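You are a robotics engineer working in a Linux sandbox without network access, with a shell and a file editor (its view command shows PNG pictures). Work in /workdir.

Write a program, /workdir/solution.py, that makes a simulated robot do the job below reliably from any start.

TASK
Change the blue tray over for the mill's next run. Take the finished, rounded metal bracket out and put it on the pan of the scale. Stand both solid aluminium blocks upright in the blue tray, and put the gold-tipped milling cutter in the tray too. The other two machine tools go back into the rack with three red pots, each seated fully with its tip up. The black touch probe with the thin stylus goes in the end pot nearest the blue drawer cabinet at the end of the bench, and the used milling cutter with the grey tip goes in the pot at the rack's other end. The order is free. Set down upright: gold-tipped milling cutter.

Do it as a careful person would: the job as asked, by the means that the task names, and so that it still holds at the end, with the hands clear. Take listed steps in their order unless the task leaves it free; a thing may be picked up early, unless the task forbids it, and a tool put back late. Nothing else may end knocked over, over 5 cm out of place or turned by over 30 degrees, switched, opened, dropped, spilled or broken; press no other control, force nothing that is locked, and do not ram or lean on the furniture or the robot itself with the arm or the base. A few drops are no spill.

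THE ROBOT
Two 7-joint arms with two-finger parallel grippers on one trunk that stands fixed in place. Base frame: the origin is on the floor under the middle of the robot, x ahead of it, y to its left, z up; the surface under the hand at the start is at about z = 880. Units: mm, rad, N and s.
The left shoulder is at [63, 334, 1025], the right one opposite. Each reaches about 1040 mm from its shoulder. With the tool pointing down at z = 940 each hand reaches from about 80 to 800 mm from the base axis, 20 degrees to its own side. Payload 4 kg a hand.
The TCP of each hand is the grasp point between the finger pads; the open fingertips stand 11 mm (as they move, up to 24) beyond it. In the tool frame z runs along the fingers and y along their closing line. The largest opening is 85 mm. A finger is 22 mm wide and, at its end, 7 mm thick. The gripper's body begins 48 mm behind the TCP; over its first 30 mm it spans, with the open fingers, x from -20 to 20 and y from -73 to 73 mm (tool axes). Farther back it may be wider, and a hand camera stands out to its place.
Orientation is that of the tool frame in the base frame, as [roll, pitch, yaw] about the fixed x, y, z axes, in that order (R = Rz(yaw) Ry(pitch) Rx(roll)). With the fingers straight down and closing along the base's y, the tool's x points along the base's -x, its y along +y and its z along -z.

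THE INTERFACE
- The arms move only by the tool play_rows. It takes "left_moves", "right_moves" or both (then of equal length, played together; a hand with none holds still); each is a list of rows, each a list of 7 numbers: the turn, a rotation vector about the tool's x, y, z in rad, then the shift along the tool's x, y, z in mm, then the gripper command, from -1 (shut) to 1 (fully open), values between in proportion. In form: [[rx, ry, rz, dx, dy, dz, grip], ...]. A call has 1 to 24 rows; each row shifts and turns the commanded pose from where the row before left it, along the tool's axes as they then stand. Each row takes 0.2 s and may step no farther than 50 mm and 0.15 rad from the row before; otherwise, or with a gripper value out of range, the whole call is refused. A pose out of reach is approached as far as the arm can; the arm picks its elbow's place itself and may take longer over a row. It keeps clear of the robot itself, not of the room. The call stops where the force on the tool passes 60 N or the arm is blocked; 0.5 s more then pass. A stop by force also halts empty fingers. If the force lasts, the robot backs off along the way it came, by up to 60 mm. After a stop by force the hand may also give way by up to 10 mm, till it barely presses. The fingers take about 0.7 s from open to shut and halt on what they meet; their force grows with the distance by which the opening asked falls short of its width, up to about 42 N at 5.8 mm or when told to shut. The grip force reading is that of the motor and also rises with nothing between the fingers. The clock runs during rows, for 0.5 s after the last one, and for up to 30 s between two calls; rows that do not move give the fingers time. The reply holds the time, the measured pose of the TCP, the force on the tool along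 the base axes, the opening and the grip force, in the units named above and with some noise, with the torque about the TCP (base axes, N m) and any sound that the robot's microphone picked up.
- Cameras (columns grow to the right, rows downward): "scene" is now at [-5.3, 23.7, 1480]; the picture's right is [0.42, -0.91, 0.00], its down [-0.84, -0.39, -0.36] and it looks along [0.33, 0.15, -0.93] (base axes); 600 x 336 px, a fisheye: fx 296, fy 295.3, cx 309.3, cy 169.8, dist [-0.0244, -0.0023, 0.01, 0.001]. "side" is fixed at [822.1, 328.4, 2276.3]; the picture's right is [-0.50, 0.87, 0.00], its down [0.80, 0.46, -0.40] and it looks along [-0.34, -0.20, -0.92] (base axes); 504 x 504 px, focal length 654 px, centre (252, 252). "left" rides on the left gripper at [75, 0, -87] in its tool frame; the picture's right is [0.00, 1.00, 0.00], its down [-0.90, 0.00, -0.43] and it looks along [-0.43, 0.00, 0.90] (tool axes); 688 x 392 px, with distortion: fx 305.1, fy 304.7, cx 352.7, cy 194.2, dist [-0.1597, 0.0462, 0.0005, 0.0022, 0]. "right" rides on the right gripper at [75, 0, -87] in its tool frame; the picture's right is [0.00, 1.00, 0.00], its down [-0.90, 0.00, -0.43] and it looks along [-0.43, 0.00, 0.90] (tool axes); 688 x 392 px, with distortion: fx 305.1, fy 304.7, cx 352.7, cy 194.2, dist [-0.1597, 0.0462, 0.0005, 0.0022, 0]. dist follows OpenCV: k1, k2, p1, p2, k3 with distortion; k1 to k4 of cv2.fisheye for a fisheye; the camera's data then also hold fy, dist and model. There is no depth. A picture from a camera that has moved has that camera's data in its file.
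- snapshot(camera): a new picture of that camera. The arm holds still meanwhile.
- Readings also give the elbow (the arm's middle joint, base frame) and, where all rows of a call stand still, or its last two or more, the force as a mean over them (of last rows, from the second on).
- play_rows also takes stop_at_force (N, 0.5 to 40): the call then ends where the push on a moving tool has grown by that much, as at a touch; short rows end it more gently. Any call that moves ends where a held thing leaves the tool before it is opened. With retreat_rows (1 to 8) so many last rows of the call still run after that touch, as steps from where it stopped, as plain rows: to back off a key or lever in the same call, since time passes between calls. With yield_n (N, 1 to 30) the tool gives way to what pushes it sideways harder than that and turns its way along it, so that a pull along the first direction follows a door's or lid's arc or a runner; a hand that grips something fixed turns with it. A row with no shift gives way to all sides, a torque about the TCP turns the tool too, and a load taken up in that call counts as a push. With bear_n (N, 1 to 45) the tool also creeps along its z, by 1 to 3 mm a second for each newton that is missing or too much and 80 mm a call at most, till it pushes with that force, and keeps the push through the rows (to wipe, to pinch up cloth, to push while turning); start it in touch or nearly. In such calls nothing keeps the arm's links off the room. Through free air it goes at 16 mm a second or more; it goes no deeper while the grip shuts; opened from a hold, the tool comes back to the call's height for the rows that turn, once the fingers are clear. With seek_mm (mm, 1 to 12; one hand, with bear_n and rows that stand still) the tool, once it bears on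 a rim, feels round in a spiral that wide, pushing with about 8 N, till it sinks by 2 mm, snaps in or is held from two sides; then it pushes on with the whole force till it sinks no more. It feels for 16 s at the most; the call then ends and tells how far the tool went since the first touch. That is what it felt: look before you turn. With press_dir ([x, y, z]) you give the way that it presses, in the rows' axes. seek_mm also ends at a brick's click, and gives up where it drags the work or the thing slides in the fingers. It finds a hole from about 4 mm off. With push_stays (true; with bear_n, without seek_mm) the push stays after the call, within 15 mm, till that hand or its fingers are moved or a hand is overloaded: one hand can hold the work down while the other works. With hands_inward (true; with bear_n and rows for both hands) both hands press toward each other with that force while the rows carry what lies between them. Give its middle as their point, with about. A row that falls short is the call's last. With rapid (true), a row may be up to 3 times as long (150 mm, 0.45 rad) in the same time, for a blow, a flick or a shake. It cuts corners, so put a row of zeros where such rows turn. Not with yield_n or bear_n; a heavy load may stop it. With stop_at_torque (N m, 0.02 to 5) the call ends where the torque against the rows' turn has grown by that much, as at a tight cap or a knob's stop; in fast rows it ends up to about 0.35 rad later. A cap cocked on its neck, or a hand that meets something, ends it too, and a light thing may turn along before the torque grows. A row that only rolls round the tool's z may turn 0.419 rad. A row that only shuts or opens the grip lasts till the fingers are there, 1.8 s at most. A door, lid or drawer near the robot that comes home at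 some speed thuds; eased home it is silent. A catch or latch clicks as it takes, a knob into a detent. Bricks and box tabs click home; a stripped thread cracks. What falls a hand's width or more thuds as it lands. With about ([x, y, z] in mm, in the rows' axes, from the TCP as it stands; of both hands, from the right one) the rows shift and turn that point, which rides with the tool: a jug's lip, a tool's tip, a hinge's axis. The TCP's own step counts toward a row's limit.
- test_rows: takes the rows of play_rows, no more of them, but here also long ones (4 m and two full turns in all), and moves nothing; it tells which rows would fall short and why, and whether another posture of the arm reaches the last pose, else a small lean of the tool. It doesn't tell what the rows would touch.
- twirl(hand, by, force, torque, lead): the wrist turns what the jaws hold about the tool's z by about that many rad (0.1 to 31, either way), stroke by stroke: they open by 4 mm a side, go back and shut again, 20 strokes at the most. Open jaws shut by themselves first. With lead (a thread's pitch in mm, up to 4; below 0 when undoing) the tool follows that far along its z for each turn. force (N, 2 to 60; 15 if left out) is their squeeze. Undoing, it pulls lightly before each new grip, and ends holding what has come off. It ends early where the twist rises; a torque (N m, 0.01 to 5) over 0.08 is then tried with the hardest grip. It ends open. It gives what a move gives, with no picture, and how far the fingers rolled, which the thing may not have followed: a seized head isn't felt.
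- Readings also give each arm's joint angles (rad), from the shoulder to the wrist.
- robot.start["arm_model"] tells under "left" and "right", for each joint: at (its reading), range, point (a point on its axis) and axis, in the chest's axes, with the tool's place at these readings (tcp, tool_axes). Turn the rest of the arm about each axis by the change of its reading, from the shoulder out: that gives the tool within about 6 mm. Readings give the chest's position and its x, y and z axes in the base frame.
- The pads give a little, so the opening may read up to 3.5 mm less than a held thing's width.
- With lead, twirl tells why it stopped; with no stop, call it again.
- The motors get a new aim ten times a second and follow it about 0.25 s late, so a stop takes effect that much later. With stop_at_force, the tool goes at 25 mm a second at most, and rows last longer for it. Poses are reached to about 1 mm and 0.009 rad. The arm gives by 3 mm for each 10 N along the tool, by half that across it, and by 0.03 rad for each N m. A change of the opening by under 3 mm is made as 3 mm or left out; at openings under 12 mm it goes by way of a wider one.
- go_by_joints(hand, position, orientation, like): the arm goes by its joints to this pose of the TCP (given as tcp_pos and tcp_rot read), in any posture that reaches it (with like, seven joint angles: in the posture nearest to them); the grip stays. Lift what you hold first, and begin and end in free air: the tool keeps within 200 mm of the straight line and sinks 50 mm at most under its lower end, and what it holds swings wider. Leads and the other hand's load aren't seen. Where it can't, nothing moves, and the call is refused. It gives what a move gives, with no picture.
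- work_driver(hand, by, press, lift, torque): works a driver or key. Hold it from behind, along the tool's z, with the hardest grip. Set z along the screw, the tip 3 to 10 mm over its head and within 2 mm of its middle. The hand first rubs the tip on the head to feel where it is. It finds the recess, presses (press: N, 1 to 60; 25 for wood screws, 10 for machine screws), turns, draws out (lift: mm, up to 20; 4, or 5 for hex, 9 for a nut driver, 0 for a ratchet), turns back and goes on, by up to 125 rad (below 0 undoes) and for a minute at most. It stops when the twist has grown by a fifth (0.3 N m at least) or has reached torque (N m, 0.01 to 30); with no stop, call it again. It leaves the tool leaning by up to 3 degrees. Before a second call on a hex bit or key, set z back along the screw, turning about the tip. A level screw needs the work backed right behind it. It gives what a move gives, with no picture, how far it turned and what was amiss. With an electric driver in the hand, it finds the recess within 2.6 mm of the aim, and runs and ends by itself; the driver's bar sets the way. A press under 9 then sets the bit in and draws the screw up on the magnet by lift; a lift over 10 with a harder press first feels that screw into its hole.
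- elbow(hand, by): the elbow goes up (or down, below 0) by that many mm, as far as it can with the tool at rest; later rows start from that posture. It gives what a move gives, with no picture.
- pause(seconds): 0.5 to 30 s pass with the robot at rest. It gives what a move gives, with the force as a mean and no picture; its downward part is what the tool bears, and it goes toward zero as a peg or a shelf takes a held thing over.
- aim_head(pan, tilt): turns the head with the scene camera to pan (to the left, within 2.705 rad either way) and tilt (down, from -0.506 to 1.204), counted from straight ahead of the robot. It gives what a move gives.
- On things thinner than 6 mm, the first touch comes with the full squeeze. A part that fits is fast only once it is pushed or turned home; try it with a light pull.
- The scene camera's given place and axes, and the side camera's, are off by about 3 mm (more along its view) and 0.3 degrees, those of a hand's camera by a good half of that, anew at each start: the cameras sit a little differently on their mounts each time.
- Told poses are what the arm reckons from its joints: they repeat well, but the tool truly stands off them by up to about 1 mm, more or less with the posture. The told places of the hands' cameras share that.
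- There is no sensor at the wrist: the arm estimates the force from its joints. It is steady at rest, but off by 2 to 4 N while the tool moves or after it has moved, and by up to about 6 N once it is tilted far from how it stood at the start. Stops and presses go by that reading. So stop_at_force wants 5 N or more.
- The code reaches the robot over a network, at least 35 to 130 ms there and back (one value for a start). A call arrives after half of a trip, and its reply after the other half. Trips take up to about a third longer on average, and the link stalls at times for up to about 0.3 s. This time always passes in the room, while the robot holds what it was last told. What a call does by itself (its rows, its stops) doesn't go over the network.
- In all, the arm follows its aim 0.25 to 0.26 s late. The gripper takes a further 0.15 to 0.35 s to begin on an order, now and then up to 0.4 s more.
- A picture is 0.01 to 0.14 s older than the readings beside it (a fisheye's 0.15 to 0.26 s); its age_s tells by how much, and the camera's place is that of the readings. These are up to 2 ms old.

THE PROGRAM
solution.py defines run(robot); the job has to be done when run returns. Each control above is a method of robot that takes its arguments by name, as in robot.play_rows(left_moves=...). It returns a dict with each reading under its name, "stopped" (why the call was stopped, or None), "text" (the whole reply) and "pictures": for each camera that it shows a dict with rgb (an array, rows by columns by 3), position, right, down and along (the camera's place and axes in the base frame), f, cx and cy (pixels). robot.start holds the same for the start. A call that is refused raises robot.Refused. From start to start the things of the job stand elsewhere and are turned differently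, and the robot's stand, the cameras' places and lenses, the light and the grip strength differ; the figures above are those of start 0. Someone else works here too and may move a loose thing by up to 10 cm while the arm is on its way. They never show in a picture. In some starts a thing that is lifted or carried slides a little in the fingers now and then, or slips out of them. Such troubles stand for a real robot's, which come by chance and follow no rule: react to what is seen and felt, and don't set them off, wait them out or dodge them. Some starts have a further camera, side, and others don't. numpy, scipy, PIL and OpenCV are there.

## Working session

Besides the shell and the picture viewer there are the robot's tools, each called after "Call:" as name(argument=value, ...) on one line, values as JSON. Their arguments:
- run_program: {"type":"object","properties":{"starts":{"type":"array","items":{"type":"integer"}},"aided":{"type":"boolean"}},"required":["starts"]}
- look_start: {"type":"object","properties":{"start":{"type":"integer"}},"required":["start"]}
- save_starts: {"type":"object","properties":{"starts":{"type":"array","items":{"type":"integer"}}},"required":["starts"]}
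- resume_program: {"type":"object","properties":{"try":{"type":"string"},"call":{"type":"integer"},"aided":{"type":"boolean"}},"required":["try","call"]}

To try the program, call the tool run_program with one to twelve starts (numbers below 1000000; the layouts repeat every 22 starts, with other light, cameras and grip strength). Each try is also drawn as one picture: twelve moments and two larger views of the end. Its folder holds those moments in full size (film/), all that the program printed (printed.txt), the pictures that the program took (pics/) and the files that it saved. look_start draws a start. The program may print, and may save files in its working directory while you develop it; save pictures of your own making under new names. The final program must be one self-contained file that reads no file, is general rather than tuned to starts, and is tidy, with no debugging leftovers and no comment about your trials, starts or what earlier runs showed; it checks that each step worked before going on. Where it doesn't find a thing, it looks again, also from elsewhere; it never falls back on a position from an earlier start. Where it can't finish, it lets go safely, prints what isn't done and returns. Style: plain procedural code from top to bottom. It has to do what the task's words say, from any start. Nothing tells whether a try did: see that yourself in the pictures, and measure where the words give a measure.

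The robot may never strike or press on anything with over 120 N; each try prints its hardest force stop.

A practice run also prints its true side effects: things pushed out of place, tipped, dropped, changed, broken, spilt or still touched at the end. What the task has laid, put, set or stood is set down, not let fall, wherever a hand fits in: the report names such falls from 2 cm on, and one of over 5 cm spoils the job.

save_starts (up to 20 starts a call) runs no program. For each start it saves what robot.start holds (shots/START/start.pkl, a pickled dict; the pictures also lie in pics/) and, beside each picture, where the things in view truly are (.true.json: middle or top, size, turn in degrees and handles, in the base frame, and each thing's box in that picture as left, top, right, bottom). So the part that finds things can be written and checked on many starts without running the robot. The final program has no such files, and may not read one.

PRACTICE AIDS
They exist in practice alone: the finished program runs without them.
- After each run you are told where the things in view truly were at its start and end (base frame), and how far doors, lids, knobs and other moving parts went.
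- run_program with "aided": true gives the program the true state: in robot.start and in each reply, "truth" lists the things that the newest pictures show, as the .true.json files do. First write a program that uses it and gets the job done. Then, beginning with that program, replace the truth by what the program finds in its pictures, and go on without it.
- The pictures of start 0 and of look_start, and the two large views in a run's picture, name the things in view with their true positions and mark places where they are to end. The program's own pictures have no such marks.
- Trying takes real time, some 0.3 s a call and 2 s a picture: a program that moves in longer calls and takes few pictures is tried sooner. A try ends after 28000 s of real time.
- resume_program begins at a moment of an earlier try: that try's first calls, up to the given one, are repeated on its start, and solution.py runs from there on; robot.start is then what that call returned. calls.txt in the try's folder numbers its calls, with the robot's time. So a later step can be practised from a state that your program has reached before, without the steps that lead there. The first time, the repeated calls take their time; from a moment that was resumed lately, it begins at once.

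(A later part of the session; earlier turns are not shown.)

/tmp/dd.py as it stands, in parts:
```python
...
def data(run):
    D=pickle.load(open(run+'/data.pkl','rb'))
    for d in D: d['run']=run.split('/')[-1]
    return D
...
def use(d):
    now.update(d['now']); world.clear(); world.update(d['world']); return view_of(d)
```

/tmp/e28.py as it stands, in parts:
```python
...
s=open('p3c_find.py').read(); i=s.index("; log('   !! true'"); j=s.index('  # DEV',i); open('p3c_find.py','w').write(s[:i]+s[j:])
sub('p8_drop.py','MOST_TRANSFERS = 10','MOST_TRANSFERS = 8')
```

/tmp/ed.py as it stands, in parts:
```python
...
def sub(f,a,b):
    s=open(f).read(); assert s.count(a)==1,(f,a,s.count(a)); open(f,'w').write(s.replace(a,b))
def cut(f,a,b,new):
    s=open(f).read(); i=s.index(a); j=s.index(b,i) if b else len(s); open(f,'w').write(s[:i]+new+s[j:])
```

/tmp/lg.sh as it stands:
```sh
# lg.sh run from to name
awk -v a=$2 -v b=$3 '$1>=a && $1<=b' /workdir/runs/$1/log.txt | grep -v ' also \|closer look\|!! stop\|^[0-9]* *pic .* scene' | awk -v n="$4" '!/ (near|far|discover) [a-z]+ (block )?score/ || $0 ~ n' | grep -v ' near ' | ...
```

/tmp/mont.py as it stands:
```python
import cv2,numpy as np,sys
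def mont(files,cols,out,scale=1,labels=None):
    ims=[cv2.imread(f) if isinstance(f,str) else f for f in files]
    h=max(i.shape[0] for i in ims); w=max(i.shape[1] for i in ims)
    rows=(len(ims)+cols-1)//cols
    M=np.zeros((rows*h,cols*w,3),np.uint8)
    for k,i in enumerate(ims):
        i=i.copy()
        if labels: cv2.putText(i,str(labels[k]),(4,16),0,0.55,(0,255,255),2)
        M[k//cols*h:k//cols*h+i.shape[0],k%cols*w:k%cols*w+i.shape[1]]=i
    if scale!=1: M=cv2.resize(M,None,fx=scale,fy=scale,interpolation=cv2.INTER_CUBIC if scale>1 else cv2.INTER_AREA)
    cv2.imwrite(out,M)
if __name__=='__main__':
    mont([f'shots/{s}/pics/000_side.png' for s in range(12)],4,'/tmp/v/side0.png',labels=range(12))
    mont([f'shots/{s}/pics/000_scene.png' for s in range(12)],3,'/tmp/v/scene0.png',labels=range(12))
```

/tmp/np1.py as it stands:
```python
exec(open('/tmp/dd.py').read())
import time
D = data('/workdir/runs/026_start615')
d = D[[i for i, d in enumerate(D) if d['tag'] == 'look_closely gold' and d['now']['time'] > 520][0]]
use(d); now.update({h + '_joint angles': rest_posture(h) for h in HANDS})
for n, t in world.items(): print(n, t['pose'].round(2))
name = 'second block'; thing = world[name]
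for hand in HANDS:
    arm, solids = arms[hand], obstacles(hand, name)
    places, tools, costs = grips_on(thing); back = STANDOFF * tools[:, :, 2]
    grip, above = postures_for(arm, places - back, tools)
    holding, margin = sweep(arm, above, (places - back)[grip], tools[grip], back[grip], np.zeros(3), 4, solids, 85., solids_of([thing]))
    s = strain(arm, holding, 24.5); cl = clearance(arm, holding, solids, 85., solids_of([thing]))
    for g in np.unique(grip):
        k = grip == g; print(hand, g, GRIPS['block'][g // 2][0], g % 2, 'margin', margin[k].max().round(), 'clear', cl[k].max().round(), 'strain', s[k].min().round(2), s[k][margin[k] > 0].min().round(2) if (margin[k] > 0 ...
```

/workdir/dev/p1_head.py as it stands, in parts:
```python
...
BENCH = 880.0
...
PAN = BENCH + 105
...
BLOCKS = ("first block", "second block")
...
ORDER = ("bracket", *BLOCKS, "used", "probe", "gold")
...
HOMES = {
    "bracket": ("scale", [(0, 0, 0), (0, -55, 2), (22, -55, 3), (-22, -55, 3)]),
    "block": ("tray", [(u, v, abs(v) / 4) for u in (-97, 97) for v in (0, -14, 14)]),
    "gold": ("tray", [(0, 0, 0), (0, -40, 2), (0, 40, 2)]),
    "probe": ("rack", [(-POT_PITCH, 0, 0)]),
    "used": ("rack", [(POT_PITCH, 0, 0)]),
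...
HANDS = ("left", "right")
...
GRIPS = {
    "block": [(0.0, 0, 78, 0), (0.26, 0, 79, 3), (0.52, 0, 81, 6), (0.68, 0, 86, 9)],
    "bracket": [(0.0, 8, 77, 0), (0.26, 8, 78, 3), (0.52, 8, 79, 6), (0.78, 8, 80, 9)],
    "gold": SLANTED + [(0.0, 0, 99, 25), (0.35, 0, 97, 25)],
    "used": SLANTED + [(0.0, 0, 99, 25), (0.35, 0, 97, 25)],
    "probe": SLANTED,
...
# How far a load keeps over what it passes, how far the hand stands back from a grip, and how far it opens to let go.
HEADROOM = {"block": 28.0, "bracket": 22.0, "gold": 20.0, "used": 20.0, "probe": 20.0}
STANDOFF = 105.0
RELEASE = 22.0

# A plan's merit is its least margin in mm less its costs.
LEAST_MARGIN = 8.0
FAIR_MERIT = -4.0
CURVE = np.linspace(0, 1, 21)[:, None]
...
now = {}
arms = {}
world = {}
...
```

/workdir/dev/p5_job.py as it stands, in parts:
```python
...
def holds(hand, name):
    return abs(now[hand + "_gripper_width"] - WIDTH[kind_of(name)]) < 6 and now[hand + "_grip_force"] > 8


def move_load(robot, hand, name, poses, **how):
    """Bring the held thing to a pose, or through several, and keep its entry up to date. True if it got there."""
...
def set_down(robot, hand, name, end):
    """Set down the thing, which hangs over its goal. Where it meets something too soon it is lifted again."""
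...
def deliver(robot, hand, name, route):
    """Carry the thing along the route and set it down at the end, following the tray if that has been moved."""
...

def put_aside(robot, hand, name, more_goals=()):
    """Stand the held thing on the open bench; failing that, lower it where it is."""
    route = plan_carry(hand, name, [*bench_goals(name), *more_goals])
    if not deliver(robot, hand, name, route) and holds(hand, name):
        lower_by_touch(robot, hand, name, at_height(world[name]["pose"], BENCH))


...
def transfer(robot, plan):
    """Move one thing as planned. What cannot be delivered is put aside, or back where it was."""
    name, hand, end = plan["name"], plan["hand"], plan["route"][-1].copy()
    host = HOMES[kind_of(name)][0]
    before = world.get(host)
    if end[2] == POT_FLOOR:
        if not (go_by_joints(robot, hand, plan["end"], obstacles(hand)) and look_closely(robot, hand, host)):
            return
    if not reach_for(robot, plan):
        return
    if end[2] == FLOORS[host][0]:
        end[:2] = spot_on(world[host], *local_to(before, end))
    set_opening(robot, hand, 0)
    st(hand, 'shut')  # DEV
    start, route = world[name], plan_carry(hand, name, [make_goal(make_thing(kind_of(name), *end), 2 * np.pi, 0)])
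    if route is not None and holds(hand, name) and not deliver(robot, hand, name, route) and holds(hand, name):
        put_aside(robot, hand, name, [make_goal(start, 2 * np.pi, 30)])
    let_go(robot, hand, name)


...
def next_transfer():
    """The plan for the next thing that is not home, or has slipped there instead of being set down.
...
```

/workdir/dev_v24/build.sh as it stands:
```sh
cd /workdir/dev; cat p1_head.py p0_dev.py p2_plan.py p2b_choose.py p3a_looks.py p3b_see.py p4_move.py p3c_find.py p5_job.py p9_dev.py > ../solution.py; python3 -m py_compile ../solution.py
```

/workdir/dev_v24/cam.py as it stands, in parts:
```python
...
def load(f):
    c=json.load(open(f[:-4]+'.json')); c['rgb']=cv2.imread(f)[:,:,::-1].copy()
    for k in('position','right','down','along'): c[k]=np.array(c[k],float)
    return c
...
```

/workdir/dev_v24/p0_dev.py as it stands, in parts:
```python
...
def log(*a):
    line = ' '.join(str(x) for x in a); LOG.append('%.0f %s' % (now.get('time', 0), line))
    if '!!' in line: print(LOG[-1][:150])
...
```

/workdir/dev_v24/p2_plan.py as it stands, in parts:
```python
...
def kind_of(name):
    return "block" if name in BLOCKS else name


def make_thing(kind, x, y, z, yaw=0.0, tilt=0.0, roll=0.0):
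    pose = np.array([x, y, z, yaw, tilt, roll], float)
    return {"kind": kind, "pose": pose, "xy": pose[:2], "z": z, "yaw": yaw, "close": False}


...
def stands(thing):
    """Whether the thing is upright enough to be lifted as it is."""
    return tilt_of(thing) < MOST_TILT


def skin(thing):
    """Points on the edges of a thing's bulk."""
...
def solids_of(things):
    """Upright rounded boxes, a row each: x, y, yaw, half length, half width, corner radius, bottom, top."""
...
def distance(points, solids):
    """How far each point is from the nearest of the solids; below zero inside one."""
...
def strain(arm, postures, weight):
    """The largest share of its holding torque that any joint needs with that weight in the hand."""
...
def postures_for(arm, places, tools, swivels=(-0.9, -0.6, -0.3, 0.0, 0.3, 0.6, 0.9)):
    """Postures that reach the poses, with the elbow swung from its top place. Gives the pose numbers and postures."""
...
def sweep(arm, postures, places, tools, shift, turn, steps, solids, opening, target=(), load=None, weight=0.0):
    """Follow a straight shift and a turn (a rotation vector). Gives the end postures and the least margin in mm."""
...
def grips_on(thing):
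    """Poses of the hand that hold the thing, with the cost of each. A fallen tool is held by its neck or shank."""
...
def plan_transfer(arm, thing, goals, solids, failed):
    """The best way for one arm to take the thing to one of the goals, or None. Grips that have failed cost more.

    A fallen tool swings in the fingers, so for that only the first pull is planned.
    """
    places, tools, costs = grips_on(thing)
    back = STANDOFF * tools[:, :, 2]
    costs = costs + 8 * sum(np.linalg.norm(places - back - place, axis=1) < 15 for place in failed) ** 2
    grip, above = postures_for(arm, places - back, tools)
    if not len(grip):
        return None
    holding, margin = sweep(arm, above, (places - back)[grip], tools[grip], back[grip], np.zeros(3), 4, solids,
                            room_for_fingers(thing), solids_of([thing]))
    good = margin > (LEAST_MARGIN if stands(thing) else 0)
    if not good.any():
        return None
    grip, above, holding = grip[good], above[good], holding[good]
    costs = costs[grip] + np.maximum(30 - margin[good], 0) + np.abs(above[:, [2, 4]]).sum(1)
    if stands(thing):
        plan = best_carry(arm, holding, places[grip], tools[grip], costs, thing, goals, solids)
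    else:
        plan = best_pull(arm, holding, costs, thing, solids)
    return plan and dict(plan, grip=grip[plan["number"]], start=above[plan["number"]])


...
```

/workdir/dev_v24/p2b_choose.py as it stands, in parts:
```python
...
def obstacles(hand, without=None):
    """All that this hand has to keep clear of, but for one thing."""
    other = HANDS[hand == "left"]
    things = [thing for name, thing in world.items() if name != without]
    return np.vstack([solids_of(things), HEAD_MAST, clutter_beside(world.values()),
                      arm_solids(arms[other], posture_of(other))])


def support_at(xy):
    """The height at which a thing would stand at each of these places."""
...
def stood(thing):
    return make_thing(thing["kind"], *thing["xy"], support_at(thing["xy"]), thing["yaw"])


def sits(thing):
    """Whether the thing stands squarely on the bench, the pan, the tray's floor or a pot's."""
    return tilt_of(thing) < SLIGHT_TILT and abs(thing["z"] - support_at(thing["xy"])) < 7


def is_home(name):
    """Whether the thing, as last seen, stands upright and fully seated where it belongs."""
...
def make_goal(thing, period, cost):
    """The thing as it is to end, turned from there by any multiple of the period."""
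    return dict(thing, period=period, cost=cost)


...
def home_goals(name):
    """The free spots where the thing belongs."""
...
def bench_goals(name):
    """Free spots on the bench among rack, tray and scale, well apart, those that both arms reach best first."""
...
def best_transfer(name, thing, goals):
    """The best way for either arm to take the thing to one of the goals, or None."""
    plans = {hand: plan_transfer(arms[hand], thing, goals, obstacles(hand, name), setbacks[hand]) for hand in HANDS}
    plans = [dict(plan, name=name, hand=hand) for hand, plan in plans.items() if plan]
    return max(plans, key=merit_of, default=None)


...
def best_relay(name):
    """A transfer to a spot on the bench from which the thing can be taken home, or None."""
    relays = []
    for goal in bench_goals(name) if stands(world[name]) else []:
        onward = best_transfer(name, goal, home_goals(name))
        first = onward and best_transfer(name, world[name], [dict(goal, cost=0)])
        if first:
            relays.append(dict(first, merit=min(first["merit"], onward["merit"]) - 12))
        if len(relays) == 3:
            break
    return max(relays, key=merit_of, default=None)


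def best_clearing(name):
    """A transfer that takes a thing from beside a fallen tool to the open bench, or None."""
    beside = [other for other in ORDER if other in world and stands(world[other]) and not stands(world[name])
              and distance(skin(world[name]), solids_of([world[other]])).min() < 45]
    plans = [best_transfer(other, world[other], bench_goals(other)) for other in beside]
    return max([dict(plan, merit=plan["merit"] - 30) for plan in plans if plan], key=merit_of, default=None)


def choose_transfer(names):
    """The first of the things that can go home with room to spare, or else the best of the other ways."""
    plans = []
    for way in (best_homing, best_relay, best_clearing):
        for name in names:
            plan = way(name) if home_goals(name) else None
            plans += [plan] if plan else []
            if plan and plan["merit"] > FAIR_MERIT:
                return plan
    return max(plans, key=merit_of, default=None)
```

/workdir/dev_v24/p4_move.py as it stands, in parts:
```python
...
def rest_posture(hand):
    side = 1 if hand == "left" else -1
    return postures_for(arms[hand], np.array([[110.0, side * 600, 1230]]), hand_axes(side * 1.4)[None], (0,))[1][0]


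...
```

```bash
cd /workdir; sh /tmp/lg.sh 026_start621 460 700 gold; echo; sh /tmp/lg.sh 021_start510 206 300 probe; echo; sh /tmp/lg.sh 026_start617 334 420 probe
```

```text
460 == gold left lean 0.62 [383.5 -98.9 960. 530.2 -101.6 884. 2.1] merit 4
481 pic 37 left look_closely gold
481 far gold score 0.71 share 0.99 [242.47 -100.53 893. 0. 0. -0. ]
489 down [243. -100.3 978.8] F [0.2, -0.4, 0.0] w 85.2 0.1 
489 pic 38 left look_closely gold
491 shut [243. -100.1 978.8] F [0.1, -0.8, -0.4] w 43.6 44.7 
494 move [243.6 -100.1 1045.3] F [-0.6, 0.2, -9.1] w 40.0 44.9 
498 move [520.9 -104.3 1046.6] F [-9.8, -0.1, -7.1] w 13.7 44.5 
498 !! lost gold [519.46 -106.26 960.81 2.12 -0.01 0.03]
501 open [520.9 -104.5 1046.2] F [-2.8, 0.0, -0.4] w 64.0 0.0 
504 pic 39 left look_closely gold
504 far gold score 0.20 share 0.95 [442.11 -100.11 877.63 2.12 0.13 0.09]
523 far gold score 0.17 share 1.00 [397.84 -81.6 880. 2.12 0. 0. ]
535 pic 41 right look_closely tray
553 pic 42 right look_closely gold
553 far gold score 0.28 share 1.00 [413.4 -93.54 866.29 2.12 0.18 -0.25]
574 pic 43 right look_closely first block
592 pic 44 left look_closely second block
612 pic 45 right find_dropped gold
612 !! fallen gold score 0.54 share 1.00 [448.76 -95.22 923.97 3.06 1.83 0. ]
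612 !! fallen gold score 0.37 share 1.00 [382.18 -105.98 880.37 0. -0.29 -0.16]
634 == gold right neck [0, 0, 0] [0. 0. 110. 0.] merit 40
646 pic 46 right look_closely gold
646 far gold score 0.48 share 1.00 [447.18 -95.59 921.9 3.07 1.78 0. ]
658 down [362.9 -90.1 907.6] F [-1.1, -0.3, -0.6] w 53.2 0.0 
659 shut [364.1 -89.8 907.8] F [-1.6, -0.9, -0.3] w 41.2 43.8 
663 hoist [364.2 -90.3 1017.8] F [1.8, -0.1, -9.8] w 41.2 42.0 
663 pic 47 right look_at_swing gold
663 !! swing gold score 0.44 share 0.66 [394.74 -92.5 937.42 3.07 0.25 -0.01]
665 move [363.6 -90.3 1031.4] F [0.5, -0.6, -8.8] w 41.2 41.8 
667 move [371.1 -85.8 1037.7] F [-0.6, -0.7, -8.2] w 41.2 42.4 
667 pic 48 right look_at_load gold
667 load gold score 0.49 share 0.67 [379.21 -90.11 952.5 2.61 0. 0. ]
667 tip gold score 0.41 share 0.76 [379.39 -91.11 952.48 2.61 0.01 0.01]
670 move [370.2 -86.9 984.6] F [-0.2, 0.7, -8.4] w 41.2 41.7 
671 move [370.5 -86.7 985.9] F [-0.3, 0.3, -9.0] w 41.2 41.6 
674 move [370.5 -86.3 967.3] F [1.1, -0.1, -6.5] w 41.2 42.0 STOP10 the force on the tool 
675 open [370.7 -86.5 967.6] F [0.6, -0.8, 0.3] w 64.0 0.2 
679 pic 49 right look_closely gold
679 far gold score 0.70 share 1.00 [380.18 -93.42 880. 2.62 0. -0. ]
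691 == gold left lean 0.62 [485.6 -88.9 960. 590.9 -84.4 884. 2.6] merit 7

206 == probe left lean 0.62 [603.6 -104.9 960. 393. -269.9 893. -2.1] merit 18
226 pic 13 left look_closely rack
235 pic 14 left look_closely probe
235 far probe score 0.63 share 1.00 [716.95 136.41 880. 0. 0. -0. ]
244 down [717.5 136.6 965.7] F [1.1, -1.4, 2.8] w 85.0 0.0 
244 pic 15 left look_closely probe
247 shut [717.1 136.8 965.4] F [-2.0, 1.0, 3.2] w 42.9 43.2 
249 move [716.9 136.7 1045.8] F [0.4, -2.1, -7.3] w 42.9 43.4 
254 move [391.7 -272.8 1047. ] F [1.2, 1.6, -3.4] w 39.4 0.8 
254 !! lost probe [391.16 -271.97 961.6 -2.09 -0. 0. ]
256 open [391.3 -272.9 1045.7] F [1.8, 1.5, -2.2] w 64.4 0.2 
260 pic 16 left look_closely probe
260 far probe score 0.63 share 1.00 [387.17 -266.57 910.6 -2.09 0.12 -0.33]
295 pic 18 right look_closely tray

334 == probe left lean 0.62 [330.7 50.3 960. 241.6 -271.5 893. -2.6] merit 16
354 pic 26 left look_closely rack
367 pic 27 left look_closely probe
367 far probe score 0.57 share 1.00 [634.7 193.26 880. 0. 0. -0. ]
380 down [635.1 193.9 965. ] F [0.4, -1.1, 0.7] w 85.2 0.0 
380 pic 28 left look_closely probe
382 shut [635.1 193.1 965.2] F [0.2, -3.4, 0.2] w 42.8 26.7 
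385 move [635.5 194.1 1089.4] F [-2.1, -2.1, -9.9] w 38.8 26.8 
389 move [402.7 -82.6 1090.7] F [1.8, 1.1, 0.2] w 0.0 21.7 STOP15 the held thing left th
389 !! lost probe [403.56 -82.1 1005.5 -1.55 -0. 0.01]
390 open [402.4 -82.9 1090.5] F [1.1, 0.9, -1.5] w 63.5 0.1 
394 pic 29 left look_closely probe
394 far probe score 0.16 share 1.00 [389.55 -77.3 884. -1.55 0. -0. ]
410 far probe score 0.13 share 0.93 [402.48 47.56 884. -1.55 0. 0. ]
420 pic 31 right look_closely probe
420 far probe score 0.25 share 1.00 [288.34 -84.56 882.78 -1.55 0.06 0.18]
```

```bash
cd /workdir; cat > /tmp/wd2.py <<'E'
import glob, re, numpy as np
for f in sorted(glob.glob('/workdir/runs/0[12][0-9]_*/log.txt')):
    r = f.split('/')[3]
    if int(r[:3]) not in (14, 15, 16, 19, 21, 26, 20, 23, 27, 28, 29): continue
    L=open(f).read().split('\n'); shut=None
    for i,l in enumerate(L):
        w=l.split()
        if len(w)<2: continue
        if w[1]=='shut': shut=l; first=True
        if '!! lost' in l and shut and first:
            first=False
            m=L[i-1] if 'move' in L[i-1] else L[i-2]
            if any('dropped' in x for x in L[i-8:i]): continue
            z=lambda s: float(re.findall(r'-?\d+\.?\d*',s.split('[',1)[1])[2])
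            nxt=[x for x in L[i:i+8] if ' far ' in x][:1]
            print(r[:3],r[9:],w[0],w[3],'dz %.0f'%(z(m)-z(shut)),re.sub(r' +',' ',m.split(' F ')[1])[:75],'|',re.sub(r' +',' ',nxt[0].split('score')[1])[:5] if nxt else '')
E
python3 /tmp/wd2.py
```

```text
Traceback (most recent call last):
  File "/tmp/wd2.py", line 16, in <module>
    print(r[:3],r[9:],w[0],w[3],'dz %.0f'%(z(m)-z(shut)),re.sub(r' +',' ',m.split(' F ')[1])[:75],'|',re.sub(r' +',' ',nxt[0].split('score')[1])[:5] if nxt else '')
                                           ~^^^
  File "/tmp/wd2.py", line 14, in <lambda>
    z=lambda s: float(re.findall(r'-?\d+\.?\d*',s.split('[',1)[1])[2])
                                                ~~~~~~~~~~~~~~^^^
IndexError: list index out of range
```

```bash
cd /workdir; python3 - <<'E'
s=open('/tmp/wd2.py').read()
s=s.replace("m=L[i-1] if 'move' in L[i-1] else L[i-2]","m=[x for x in L[i-4:i] if ' F ' in x][-1]")
open('/tmp/wd2.py','w').write(s)
E
python3 /tmp/wd2.py
```

```text
014 201 123 bracket dz 68 [2.0, -0.8, -0.5] w 0.0 23.5 stopped in row 6 (left hand): the held thing l |  0.56
014 209 128 bracket dz 69 [1.1, 1.8, -0.1] w 0.0 35.1 stopped in row 6 (left hand): the held thing le |  0.62
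014 209 460 probe dz 74 [1.1, 2.8, 5.8] w 5.0 42.1 stopped in row 7 (left hand): the held thing lef |  0.56
014 209 519 gold dz 76 [0.4, 0.0, -0.4] w 32.8 1.2 stopped in row 8 (right hand): the held thing l |  0.72
016 234 212 bracket dz 59 [-0.2, 0.3, 0.7] w 0.0 36.2 stopped in row 6 (left hand): the held thing le |  0.57
016 234 547 gold dz 60 [-0.7, 0.1, -1.6] w 23.6 1.9 stopped in row 6 (right hand): the held thing  |  0.50
016 234 764 probe dz 180 [-1.6, -0.9, -0.2] w 1.6 2.4 stopped in row 14 (right hand): the held thing |  0.58
016 234 844 probe dz 134 [1.0, -0.9, -1.5] w 0.3 1.8 stopped in row 11 (left hand): the held thing l |  0.15
019 301 356 used dz 70 [-1.0, -0.7, 2.5] w 32.8 0.0 stopped in row 7 (left hand): the held thing l |  0.59
019 301 413 used dz 112 [-1.2, -0.3, 2.2] w 32.8 0.1 stopped in row 6 (left hand): the held thing l |  0.50
019 301 716 used dz 82 [-2.1, -1.7, 0.2] w 12.8 30.7 stopped in row 8 (left hand): the held thing  |  0.46
019 302 204 used dz 65 [-1.0, -0.5, 0.6] w 13.3 25.3 stopped in row 7 (left hand): the held thing  |  0.61
019 302 269 used dz 92 [-1.1, 0.8, -0.1] w 32.8 0.1 stopped in row 10 (left hand): the held thing  |  0.34
019 302 646 second dz 61 [-1.1, 0.1, -0.9] w 0.0 16.3 stopped in row 6 (left hand): the held thing l |  0.67
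019 302 718 second dz 86 [-0.8, 0.3, -1.7] w 0.0 12.8 stopped in row 8 (left hand): the held thing l |  0.70
019 305 196 first dz 78 [0.6, -0.2, 4.0] w 0.0 21.9 stopped in row 8 (right hand): the held thing l |  0.70
019 306 332 used dz 62 [0.9, -1.7, 1.0] w 13.2 19.4 stopped in row 6 (left hand): the held thing l |  0.59Traceback (most recent call last):
  File "/tmp/wd2.py", line 16, in <module>
    print(r[:3],r[9:],w[0],w[3],'dz %.0f'%(z(m)-z(shut)),re.sub(r' +',' ',m.split(' F ')[1])[:75],'|',re.sub(r' +',' ',nxt[0].split('score')[1])[:5] if nxt else '')
                                                                                                                       ~~~~~~~~~~~~~~~~~~~~~^^^
IndexError: list index out of range
```

```bash
cd /workdir; cat /tmp/mv.py; python3 /tmp/mv.py; cat /tmp/dd.py; python3 /tmp/np1.py
```

```text
import glob, re, numpy as np
for f in sorted(glob.glob('/workdir/runs/0[12][0-9]_*/log.txt')):
    r = f.split('/')[3]
    if int(r[:3]) not in (14, 16, 19, 21, 26, 20, 23, 17, 25): continue
    last = {}; held = None
    for l in open(f):
        w = l.split()
        if len(w) < 2: continue
        if w[1] == '==': cur = ' '.join(w[2:4]) if w[3] == 'block' else w[2]
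        if w[1] == 'shut': last[cur] = 'held'
        m = re.search(r'(far|discover) ((?:first |second )?\w+) score (\S+) share \S+ \[(.*?)\]', l)
        if m and float(m.group(3)) > 0.45 and m.group(2) != 'rack':
            n = m.group(2); p = np.array(m.group(4).split(), float)
            if n in last and not isinstance(last[n], str) and np.linalg.norm(p[:2] - last[n][:2]) > 25 and int(r[:3]) in (14, 16, 19, 21, 26): print(r, w[0], n, last[n][:2].round(), (p - last[n])[[0, 1, 3]].round(1))
            last[n] = p
014_start201 218 first block [293. 274.] [-62.2  -7.2  -0. ]
014_start201 319 second block [450. 241.] [ -2.4 -25.8   0. ]
014_start201 341 second block [448. 215.] [ 2.3 25.5  0. ]
014_start202 138 second block [424. 217.] [ 141.2 -136.9    0.4]
014_start202 461 second block [566.  77.] [28.8 59.2 -0. ]
014_start204 174 first block [279.  76.] [71.7 59.1  0. ]
014_start205 193 first block [320. 252.] [47.1 71.9  0.1]
014_start208 180 first block [330. 118.] [ 9.6 86.7  0. ]
019_start301 244 second block [254. 112.] [42.  60.6  0. ]
019_start301 1028 used [236. -67.] [27.7 17.3  0. ]
019_start301 1172 used [236. -51.] [27.4  1.6  0. ]
019_start301 1292 used [236. -58.] [28.   7.8  0. ]
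021_start508 233 first block [420.  54.] [-13.3  65.4   0.1]
021_start511 249 first block [365.  45.] [-20.8 -83.6  -0. ]
026_start615 508 second block [545.  25.] [ 80.7 -35.6   0. ]
026_start617 410 first block [468.  16.] [-27.7 -53.8  -0.4]
026_start619 249 second block [449. 233.] [-80.9  22.1  -0.1]
026_start621 523 first block [ 576. -196.] [48.6 18.9 -0.1]
026_start621 523 second block [572.   3.] [61.3 12.9 -0.1]
026_start621 535 tray [566. -97.] [66.6 11.  -0. ]
026_start623 183 bracket [530. 557.] [25.5  6.4 -0. ]
import pickle,sys,cv2,numpy as np,glob
sys.path.insert(0,'/tmp'); sys.path.insert(0,'/workdir/dev')
from mont import mont
def data(run):
    D=pickle.load(open(run+'/data.pkl','rb'))
    for d in D: d['run']=run.split('/')[-1]
    return D
def rgb(d): return cv2.imdecode(d['pic']['png'],1)
def bgr(d): return rgb(d)[:,:,::-1].copy()
exec(''.join(open(f'/workdir/dev/{f}.py').read() for f in('p1_head','p0_dev','p2_plan','p2b_choose','p3a_looks','p3b_see','p4_move','p3c_find')))
def pic(d):
    c=dict(d['pic']); c['rgb']=rgb(d)
    for k in('position','right','down','along'): c[k]=np.array(c[k],float)
    return c
def tworld(d):
    world.clear(); world.update(d['world']); return true_world(d['truth'])
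def alldata(pat='runs/01[12]_*'):
    return [d for r in sorted(glob.glob('/workdir/'+pat)) for d in data(r)]
_st=pickle.load(open('/workdir/shots/0/start.pkl','rb'))
for h in HANDS: arms[h]=make_arm(_st,h)
def setup(d):
    """world = truth (with remembered things), now = readings; gives the view"""
    W=tworld(d); world.update(W); now.update(d['now']); return make_view(pic(d)),W
def overlay(view,name,t,im=None,k=2):
    if im is None: im=cv2.resize(view['rgb'][:,:,::-1],None,fx=k,fy=k,interpolation=cv2.INTER_CUBIC)
    P,w,sh=expected_marks(view,t['kind'],t['pose'],blockers_of(view,name))
    c,r=project(view,P@axes_of(t['pose']).T+t['pose'][:3])
    for a,b,x in zip(c,r,w): cv2.circle(im,(int((a+.5)*k),int((b+.5)*k)),1,(0,255,0) if x[:2].any() else (255,0,255) if x.sum()>0 else (0,255,255),-1)
    return im
_mv=make_view; _casts={}
def view_of(d):
    """a view with the cast pooled over the run's earlier pictures of that camera"""
    key=(d['run'],d['cam'])
    if key not in _casts:
        wood_hues[d['cam']]=np.zeros((40,3))
        for e in [e for e in data('/workdir/runs/'+d['run']) if e['cam']==d['cam']][:5]: _mv(d['cam'],pic(e))
        _casts[key]=wood_hues[d['cam']]
    wood_hues[d['cam']]=_casts[key]
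    return _mv(d['cam'],pic(d))
def setup(d):
    W=tworld(d); world.update(W); now.update(d['now']); return view_of(d),W
def use(d):
    now.update(d['now']); world.clear(); world.update(d['world']); return view_of(d)
scale [620.16 278.4  880.     0.     0.     0.  ]
tray [ 597.22 -250.45  880.      1.61    0.      0.  ]
rack [ 291.97 -246.91  880.      1.57    0.      0.  ]
gold [ 295.16 -253.32  893.      0.      0.      0.  ]
probe [ 290.27 -368.05  893.      1.04    0.     -0.  ]
first block [ 602.17 -349.4   884.     -3.11    0.      0.  ]
second block [625.64 -11.12 880.    -0.83   0.     0.  ]
used [ 289.82 -127.49  893.     -1.05    0.     -0.  ]
bracket [618.83 220.68 985.     1.04   0.     0.  ]
left 2 0.26 0 margin 50.0 clear 50.0 strain 1.09 1.09
left 4 0.52 0 margin 1.0 clear 33.0 strain 0.91 0.98
left 6 0.68 0 margin -36.0 clear 0.0 strain 0.83 
right 2 0.26 0 margin 50.0 clear 50.0 strain 1.13 1.13
right 4 0.52 0 margin 2.0 clear 33.0 strain 1.08 1.08
right 6 0.68 0 margin -36.0 clear 0.0 strain 1.06 
```

```bash
cd /workdir; cat > /tmp/disp.py <<'E'
import sys,os; sys.path.insert(0,'/tmp')
from dd import *
import time
exec(open('/workdir/dev/p5_job.py').read())
exec(os.environ.get('X',''))
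W=pickle.load(open('/tmp/worlds.pkl','rb'))
def cases():
    out=[]
    for n in sorted(W):
        rng=np.random.default_rng(n)
        for name in BLOCKS:
            k=0
            for _ in range(200):
                a,r=rng.uniform(0,2*np.pi),rng.uniform(60,100)
                t=W[n][name]; t=make_thing('block',*(t['xy']+r*np.array([np.cos(a),np.sin(a)])),BENCH,t['yaw'])
                others=[o for m,o in W[n].items() if m!=name]
                world.clear(); world.update(W[n])
                if support_at(t['xy'])==BENCH and t['xy'][0]>220 and min(min(distance(skin(t),solids_of([o])).min(),distance(skin(o),solids_of([t])).min()) for o in others)>10:
                    out.append((n,name,t)); k+=1
                if k==6: break
    return out
def play(n,name,t,only=BLOCKS):
    world.clear(); world.update(W[n]); world[name]=t; line=''
    for h in HANDS: now[h+'_joint angles']=rest_posture(h)
    world['bracket']=make_thing('bracket',*world['scale']['xy'],PAN,0)
    for _ in range(14):
        if all(is_home(b) for b in only): break
        p=next_transfer()
        if not p: break
        r=p['route']
        line+=' %s%s%s m%d|'%(p['name'][:2],p['hand'][0],'~' if r[1,2]==BENCH else '*' if r[-1,2]==BENCH else '',p['merit'])
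        world[p['name']]=make_thing(kind_of(p['name']),*r[-1])
    return line,[k for k in only if not is_home(k)]
if __name__=='__main__':
    C=cases(); ids=[int(a) for a in sys.argv[2:]] or range(len(C))
    for i in ids[int(sys.argv[1])::2]:
        t0=time.time(); line,left=play(*C[i])
        print(i,C[i][0],C[i][1][:3],C[i][2]['pose'][[0,1,3]].round(1),line,'FAIL' if left else '','%.0fs'%(time.time()-t0),flush=True)
E
export OMP_NUM_THREADS=1 OPENBLAS_NUM_THREADS=1; (timeout 560 python3 /tmp/disp.py 0 > /tmp/d0.txt 2>&1 &  timeout 560 python3 /tmp/disp.py 1 > /tmp/d1.txt 2>&1; wait); cat /tmp/d0.txt /tmp/d1.txt | wc -l; cat /tmp/d0.txt /tmp/d1.txt | sort -n | grep 'FAIL\|\*\|rror' | cut -c1-150
```

```text
32
13 1 fir [517.8 227.6   0. ]  ser m11| usl m21| prl* m-9| prr m20| gol m17| FAIL 181s
14 1 fir [428.2 221.8   0. ]  ser m11| usl m21| prr m12| gol m17| FAIL 117s
16 1 fir [413.4 230.8   0. ]  ser m11| usl m21| prr m12| gol m17| FAIL 131s
17 1 fir [431.7 224.4   0. ]  ser m11| usl m21| prr m12| gol m17| FAIL 132s
30 2 sec [633.7 128.9   1.1]  fir m12| usr m20| prl m-7| gol m17| FAIL 189s
```

```bash
cd /workdir; cat > /tmp/cl.py <<'E'
import sys,os; sys.path.insert(0,'/tmp')
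from dd import *
W=pickle.load(open('/tmp/worlds.pkl','rb'))
def gaps(w,name):
    t=w[name]; g={m:round(min(distance(skin(t),solids_of([o])).min(),distance(skin(o),solids_of([t])).min())) for m,o in w.items() if m!=name}
    return sorted(g.items(),key=lambda x:x[1])[:3]
for r,t0,name in [('014_start201',218,'first block'),('014_start202',461,'second block'),('014_start204',174,'first block'),('014_start205',193,'first block'),('014_start208',180,'first block'),('019_start301',244,'second block'),('021_start508',233,'first block'),('021_start511',249,'first block'),('026_start615',508,'second block'),('026_start619',249,'second block')]:
    D=data('/workdir/runs/'+r); d=[d for d in D if d['now']['time']>t0+1][0]
    print(r,name,d['world'][name]['pose'][[0,1,3]].round(1),gaps(d['world'],name))
print()
for n in sorted(W): print(n,[ (W[n][b]['pose'][[0,1,3]].round(1).tolist(),gaps(W[n],b)[0]) for b in BLOCKS])
w=dict(W[1]); w['first block']=make_thing('block',428.2,221.8,880,0); print(gaps(w,'first block'), w['scale']['pose'])
E
python3 /tmp/cl.py
```

```text
014_start201 first block [293.  274.1  -0.6] [('second block', 47), ('tray', 66), ('scale', 77)]
014_start202 second block [595.  136.   -0.3] [('scale', 25), ('first block', 58), ('tray', 76)]
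014_start204 first block [350.4 134.7   1.6] [('second block', 21), ('tray', 31), ('scale', 54)]
014_start205 first block [366.8 323.4  -0.7] [('scale', 30), ('second block', 32), ('tray', 76)]
014_start208 first block [339.4 204.9  -1.6] [('scale', 40), ('rack', 105), ('second block', 145)]
019_start301 second block [295.8 172.3   1.6] [('scale', 10), ('rack', 60), ('tray', 111)]
021_start508 first block [407.2 119.8   0.2] [('second block', 29), ('scale', 54), ('rack', 84)]
021_start511 first block [344.7 -38.3  -1.4] [('rack', 9), ('gold', 42), ('tray', 80)]
026_start615 second block [625.6 -11.1  -0.8] [('tray', 12), ('scale', 58), ('bracket', 89)]
026_start619 second block [448.4 233.    1.6] [('tray', 9), ('probe', 41), ('scale', 76)]

0 [([306.6, 111.9, 0.7], ('scale', 44)), ([503.5, 131.0, 0.7], ('scale', 26))]
1 [([457.4, 150.6, 0.0], ('tray', 39)), ([214.9, 130.1, -1.5], ('rack', 20))]
2 [([418.2, 53.3, 0.0], ('tray', 17)), ([562.0, 123.2, 1.1], ('scale', 17))]
3 [([294.9, 268.4, -0.6], ('second block', 46)), ([451.3, 236.0, -1.5], ('tray', 14))]
4 [([415.4, 218.5, -0.7], ('scale', 52)), ([565.5, 79.9, -0.3], ('tray', 20))]
5 [([372.1, 51.0, -1.3], ('tray', 35)), ([239.8, 237.5, -1.0], ('rack', 75))]
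6 [([282.4, 75.8, 1.6], ('rack', 21)), ([471.8, 116.7, 0.0], ('tray', 40))]
7 [([317.0, 250.7, -0.8], ('rack', 43)), ([502.3, 271.2, 1.5], ('tray', 23))]
8 [([366.3, 145.8, -1.6], ('scale', 15)), ([245.6, 98.8, 0.8], ('first block', 16))]
9 [([441.0, 97.2, -0.2], ('scale', 25)), ([245.1, 158.2, 0.8], ('scale', 65))]
10 [([330.3, 110.4, -1.6], ('rack', 10)), ([562.8, 111.0, -1.4], ('scale', 29))]
11 [([229.3, 306.9, -1.4], ('scale', 60)), ([443.6, 169.4, 1.4], ('scale', 10))]
12 [([319.2, 164.3, -0.8], ('rack', 39)), ([334.9, -24.6, -1.5], ('rack', 5))]
13 [([337.9, 112.8, -1.0], ('scale', 57)), ([546.5, -3.4, 0.6], ('tray', 26))]
14 [([419.9, 112.1, -1.6], ('rack', 60)), ([560.6, 33.9, 1.5], ('tray', 18))]
15 [([425.6, 122.4, 1.6], ('scale', 34)), ([254.6, 122.1, 1.6], ('rack', 10))]
16 [([293.7, 416.9, -1.0], ('scale', 39)), ([501.5, 243.0, 0.5], ('scale', 13))]
17 [([449.1, 67.8, 0.0], ('scale', 62)), ([285.1, 140.7, 0.8], ('first block', 62))]
18 [([407.2, 167.1, 0.1], ('second block', 39)), ([248.1, 230.6, -1.3], ('first block', 39))]
19 [([367.7, 197.4, 0.6], ('tray', 30)), ([215.7, 325.1, 1.4], ('scale', 74))]
20 [([235.9, 361.0, 1.6], ('scale', 65)), ([361.9, 218.3, 1.4], ('scale', 33))]
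21 [([433.0, -175.6, -1.6], ('tray', 13)), ([538.0, 20.8, -0.8], ('scale', 20))]
[('scale', 29), ('tray', 111), ('probe', 111)] [481.76 445.76 880.     0.     0.     0.  ]
```

```bash
cd /workdir; cat > /tmp/disp2.py <<'E'
import sys,os; sys.path.insert(0,'/tmp')
sys.argv_=sys.argv; exec(open('/tmp/disp.py').read().split("if __name__")[0])
def quick(n,name,t):
    world.clear(); world.update(W[n]); world[name]=t
    for h in HANDS: now[h+'_joint angles']=rest_posture(h)
    world['bracket']=make_thing('bracket',*world['scale']['xy'],PAN,0)
    del world[BLOCKS[name==BLOCKS[0]]]
    best=[]
    for hand in HANDS:
        arm,solids=arms[hand],obstacles(hand,name)
        places,tools,costs=grips_on(t); back=STANDOFF*tools[:,:,2]
        grip,above=postures_for(arm,places-back,tools)
        if not len(grip): continue
        holding,margin=sweep(arm,above,(places-back)[grip],tools[grip],back[grip],np.zeros(3),4,solids,85.,solids_of([t]))
        s=strain(arm,holding,24.5)
        best+=list(zip(margin,s))
    b=np.array(best)
    return b[:,0].max(), b[b[:,1]<1.0,0].max(initial=-99)
C=cases(); R=np.array([quick(*c) for c in C]); print(len(C),'no grip >8:',(R[:,0]<=8).sum(),'>0:',(R[:,0]<=0).sum(),' no lift >8:',(R[:,1]<=8).sum(),'>2',(R[:,1]<=2).sum())
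if os.environ.get('V'):
  for i,(c,r) in enumerate(zip(C,R)):
    if r[1]<=8: print(i,c[0],c[2]['pose'][[0,1,3]].round(1),r.round())
E
export OMP_NUM_THREADS=1 OPENBLAS_NUM_THREADS=1
time python3 /tmp/disp2.py &
X='GRIPS["block"]+=[(0.39,0,80,5),(0.0,0,92,14),(0.26,0,92,16),(0.39,0,92,17),(0.52,0,92,18)]' V=1 python3 /tmp/disp2.py; wait
```

```text
255 no grip >8: 15 >0: 1  no lift >8: 21 >2 15
255 no grip >8: 6 >0: 0  no lift >8: 9 >2 4
30 2 [633.7 128.9   1.1] [1. 1.]
33 2 [629.7 127.9   1.1] [6. 6.]
76 6 [436.3 200.8   0. ] [7. 7.]
126 11 [285.2 267.   -1.4] [3. 3.]
136 12 [344.2 226.7  -0.8] [7. 7.]
167 14 [642.   75.3   1.5] [ 60. -67.]
168 14 [656.4  32.7   1.5] [ 60. -99.]
169 14 [652.3  66.    1.5] [ 57. -99.]
198 17 [535.5 117.9   0. ] [4. 4.]
real	0m27.017s
user	0m26.654s
sys	0m0.054s
```

```bash
cd /workdir/dev; cp -r /workdir/dev /workdir/dev_v26; python3 - <<'E'
exec(open('/tmp/ed.py').read())
sub('p1_head.py','''    "block": [(0.0, 0, 78, 0), (0.26, 0, 79, 3), (0.52, 0, 81, 6), (0.68, 0, 86, 9)],
''','''    "block": [(0.0, 0, 78, 0), (0.26, 0, 79, 3), (0.39, 0, 80, 5), (0.52, 0, 81, 6), (0.68, 0, 86, 9),
              (0.0, 0, 92, 25), (0.26, 0, 92, 27), (0.39, 0, 92, 28), (0.52, 0, 92, 29)],
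''')
sub('p1_head.py','''HEADROOM = {"block": 28.0, "bracket": 22.0, "gold": 20.0, "used": 20.0, "probe": 20.0}''','''HEADROOM = {"block": 32.0, "bracket": 28.0, "gold": 26.0, "used": 26.0, "probe": 26.0}''')
sub('p2_plan.py','''    good = margin > (LEAST_MARGIN if stands(thing) else 0)
''','''    good = margin > (2 if stands(thing) else 0)
''')
sub('p2_plan.py','''    costs = costs[grip] + np.maximum(30 - margin[good], 0) + np.abs(above[:, [2, 4]]).sum(1)
''','''    tight = np.maximum(30 - margin[good], 0) + 25 * (margin[good] < LEAST_MARGIN) * stands(thing)
    costs = costs[grip] + tight + np.abs(above[:, [2, 4]]).sum(1)
''')
E
export OMP_NUM_THREADS=1 OPENBLAS_NUM_THREADS=1; cat >> /tmp/np1.py <<'E'
exec(open('/workdir/dev/p5_job.py').read())
t0=time.time(); p=next_transfer(); print(p and (p['name'],p['hand'],GRIPS['block'][p['grip']//2],p['merit'],p['route'][[1,11,-1]]),time.time()-t0)
E
python3 /tmp/np1.py | tail -22
```

```text
probe [ 290.27 -368.05  893.      1.04    0.     -0.  ]
first block [ 602.17 -349.4   884.     -3.11    0.      0.  ]
second block [625.64 -11.12 880.    -0.83   0.     0.  ]
used [ 289.82 -127.49  893.     -1.05    0.     -0.  ]
bracket [618.83 220.68 985.     1.04   0.     0.  ]
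left 2 0.26 0 margin 50.0 clear 50.0 strain 1.09 1.09
left 4 0.39 0 margin 40.0 clear 48.0 strain 0.98 1.03
left 6 0.52 0 margin 1.0 clear 33.0 strain 0.91 0.98
left 8 0.68 0 margin -36.0 clear 0.0 strain 0.83 
left 12 0.26 0 margin 55.0 clear 55.0 strain 1.09 1.09
left 14 0.39 0 margin 44.0 clear 55.0 strain 0.98 1.03
left 16 0.52 0 margin 2.0 clear 33.0 strain 0.91 0.98
right 2 0.26 0 margin 50.0 clear 50.0 strain 1.13 1.13
right 4 0.39 0 margin 41.0 clear 48.0 strain 1.1 1.1
right 6 0.52 0 margin 2.0 clear 33.0 strain 1.08 1.08
right 8 0.68 0 margin -36.0 clear 0.0 strain 1.06 
right 12 0.26 0 margin 40.0 clear 55.0 strain 1.13 1.13
right 14 0.39 0 margin 44.0 clear 55.0 strain 1.11 1.11
right 16 0.52 0 margin 3.0 clear 33.0 strain 1.08 1.08
('second block', 'left', (0.52, 0, 92, 29), np.float64(-86.48514314327551), array([[625.64, -11.12, 972.  ,  -0.83,   0.  ,   0.  ],
       [492.09, -21.73, 972.  ,  -1.2 ,   0.  ,   0.  ],
       [381.97,  54.55, 880.  ,  -1.57,   0.  ,   0.  ]])) 62.21295619010925
```

```bash
cd /workdir/dev; python3 - <<'E'
exec(open('/tmp/ed.py').read())
sub('p1_head.py','''STANDOFF = 105.0
RELEASE = 22.0
''','''STANDOFF = 105.0
RELEASE = 22.0

# The fingers shut by more than this on a tool that has sunk in them till they hold only its shoulder.
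SAG = 2.5
''')
sub('p2b_choose.py','''    for goal in bench_goals(name) if stands(world[name]) else []:''','''    for goal in bench_goals(name) if stands(world[name]) and home_goals(name) else []:''')
cut('p2b_choose.py','def best_clearing(name):','def choose_transfer','''def in_the_way(other, name):
    """Whether the other thing stands beside this one where it has fallen, or off its spot where this one is to go."""
    if not stands(world[name]):
        return stands(world[other]) and distance(skin(world[name]), solids_of([world[other]])).min() < 45
    off = all(distance(skin(world[other]), solids_of([goal])).max() > 8 for goal in home_goals(other))
    return off and is_home(other) and HOMES[kind_of(other)][0] == HOMES[kind_of(name)][0]


def best_clearing(name):
    """A transfer that takes a thing out of this one's way to the open bench, or None. It is a last resort."""
    others = [other for other in ORDER if other in world and other != name and in_the_way(other, name)]
    plans = [best_transfer(other, world[other], bench_goals(other)) for other in others]
    cost = 200 if stands(world[name]) else 30
    return max([dict(plan, merit=plan["merit"] - cost) for plan in plans if plan], key=merit_of, default=None)


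''')
sub('p2b_choose.py','''            plan = way(name) if home_goals(name) else None
''','''            plan = way(name)
''')
sub('p5_job.py','''def put_aside(robot''','''def lift(robot, hand, name, route):
    """Lift the thing to its route, or set it down again at once if it sags in the fingers. True if it is aloft."""
    start, width = world[name], now[hand + "_gripper_width"]
    move_load(robot, hand, name, route[1], step=15)
    sagged = holds(hand, name) and sits(start) and now[hand + "_gripper_width"] < width - SAG
    sagged and log('   !! sagged')  # DEV
    return not (sagged and set_down(robot, hand, name, stood(start)["pose"])) and holds(hand, name)


def put_aside(robot''')
sub('p5_job.py','''    if route is not None and holds(hand, name) and not deliver(robot, hand, name, route) and holds(hand, name):
        put_aside(robot, hand, name, [make_goal(start, 2 * np.pi, 30)])
''','''    aloft = route is not None and holds(hand, name) and lift(robot, hand, name, route)
    if aloft and not deliver(robot, hand, name, route) and holds(hand, name):
        put_aside(robot, hand, name, [make_goal(start, 2 * np.pi, 30)])
''')
E
cat > /tmp/t617.py <<'E'
exec(open('/tmp/dd.py').read()); exec(open('/workdir/dev/p5_job.py').read())
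import time
D = data('/workdir/runs/026_start617'); use(D[-1]); now.update({h + '_joint angles': rest_posture(h) for h in HANDS})
for n, t in world.items(): print(n, t['pose'].round(2), n in ORDER and is_home(n))
for _ in range(6):
    t0=time.time(); p=next_transfer()
    if not p: break
    print(p['name'],p['hand'],p['route'][-1],p['merit'],time.time()-t0); world[p['name']]=make_thing(kind_of(p['name']),*p['route'][-1])
print([k for k in ORDER if not is_home(k)])
E
export OMP_NUM_THREADS=1 OPENBLAS_NUM_THREADS=1; python3 /tmp/t617.py
```

```text
scale [472.32 451.2  880.     0.     0.     0.  ] False
tray [469.92 -82.64 880.    -1.54   0.     0.  ] False
rack [ 240.06 -150.83  880.      1.57    0.      0.  ] False
gold [ 233.76 -144.24  893.      0.      0.      0.  ] False
first block [444.43 -45.04 884.    -0.35   0.     0.  ] True
second block [ 473.63 -181.81  884.      0.04    0.      0.  ] True
used [241.44 -31.11 893.     3.14   0.    -0.  ] True
bracket [471.81 451.54 985.    -1.57   0.     0.  ] True
probe [ 241.97 -269.92  893.      2.61    0.     -0.  ] True
first block right [255.06 124.17 880.     0.     0.     0.  ] -180.70319830570182 2.4842751026153564
first block left [466.86  14.31 884.     0.03   0.     0.  ] 13.938092850534046 6.267491102218628
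gold right [429.94 -83.9  884.    -1.54   0.     0.  ] 2.981840734125324 7.9234161376953125
[]
```

```bash
cd /workdir; export OMP_NUM_THREADS=1 OPENBLAS_NUM_THREADS=1; (timeout 570 python3 /tmp/pl.py 0 > /tmp/p0.txt 2>&1 &  timeout 570 python3 /tmp/pl.py 1 > /tmp/p1.txt 2>&1; wait); cat /tmp/p0.txt /tmp/p1.txt | sort -n | cut -c1-170
```

```text
0  brl 133 m23| fir 92 m12| sel 92 m11| usr 86 m18| prr 72 m15| gor 86 m2|  24s
1  brl 133 m26| fil 92 m3| ser 98 m11| usr 72 m18| prr 72 m10| gor 92 m2|  40s
2  brl 133 m13| fir 132 m11| sel 92 m7| usr 86 m20| prr 86 m16| gor 86 m2|  30s
3  brl 184 m26| fil 92 m5| sel 127 m6| usl 86 m20| prr 86 m16| gor 86 m3|  29s
4  usr 86 m8| prr 86 m2| brl 133 m-10| fil* 78 m-5| fir 132 m6| sel* 92 m-6| ser 92 m5| gor 86 m3|  120s
5  brl 184 m15| fir 92 m11| sel 92 m6| usl 130 m19| prr 72 m18| gor 86 m2|  24s
6  brl 133 m23| fir 92 m11| sel 92 m13| usl 86 m21| prr 72 m14| gor 86 m3|  34s
7  brl 184 m24| fil 92 m5| sel 92 m11| usl 86 m16| prl 86 m15| gol 86 m2|  29s
8  brl 184 m23| ser 132 m11| fil 136 m9| usr 86 m18| prr 86 m19| gor 92 m2|  27s
9  brl 184 m13| ser 92 m12| usl 86 m20| prr 86 m18| fil* 136 m-5| fir 92 m13| gor 86 m3|  54s
10  brl 133 m15| fir 92 m11| sel 92 m5| usr 86 m0| prl 130 m15| gor 86 m3|  35s
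11  brl 133 m26| fir 92 m1| sel 136 m10| usr 72 m18| prr 86 m7| gor 86 m3|  43s
12  brl 133 m23| fir 92 m5| ser 92 m9| usr 86 m16| prr 86 m17| gor 86 m3|  28s
13  brr 133 m8| fir 92 m12| ser 92 m9| usr 72 m19| prr 86 m6| gor 86 m2|  32s
14  prr 86 m-3| usr 86 m-5| brr* 128 m-21| fir 132 m5| ser 92 m0| brl* 74 m4| brl 133 m16| gor 86 m2|  207s
15  brl 133 m23| fir 92 m7| ser 92 m11| usr 86 m18| prr 86 m19| gor 86 m3|  24s
17  brl 184 m6| fir 92 m11| ser 92 m11| usr 130 m13| prl 72 m16| gor 86 m2|  30s
19  brl 133 m26| fir 92 m7| sel 92 m6| usr 86 m17| prr 72 m15| gor 86 m3|  39s
21  brr 133 m3| fir 92 m-3| usr 86 m18| prr 86 m14| sel* 78 m0| ser 92 m11| gor 86 m2|  53s
```

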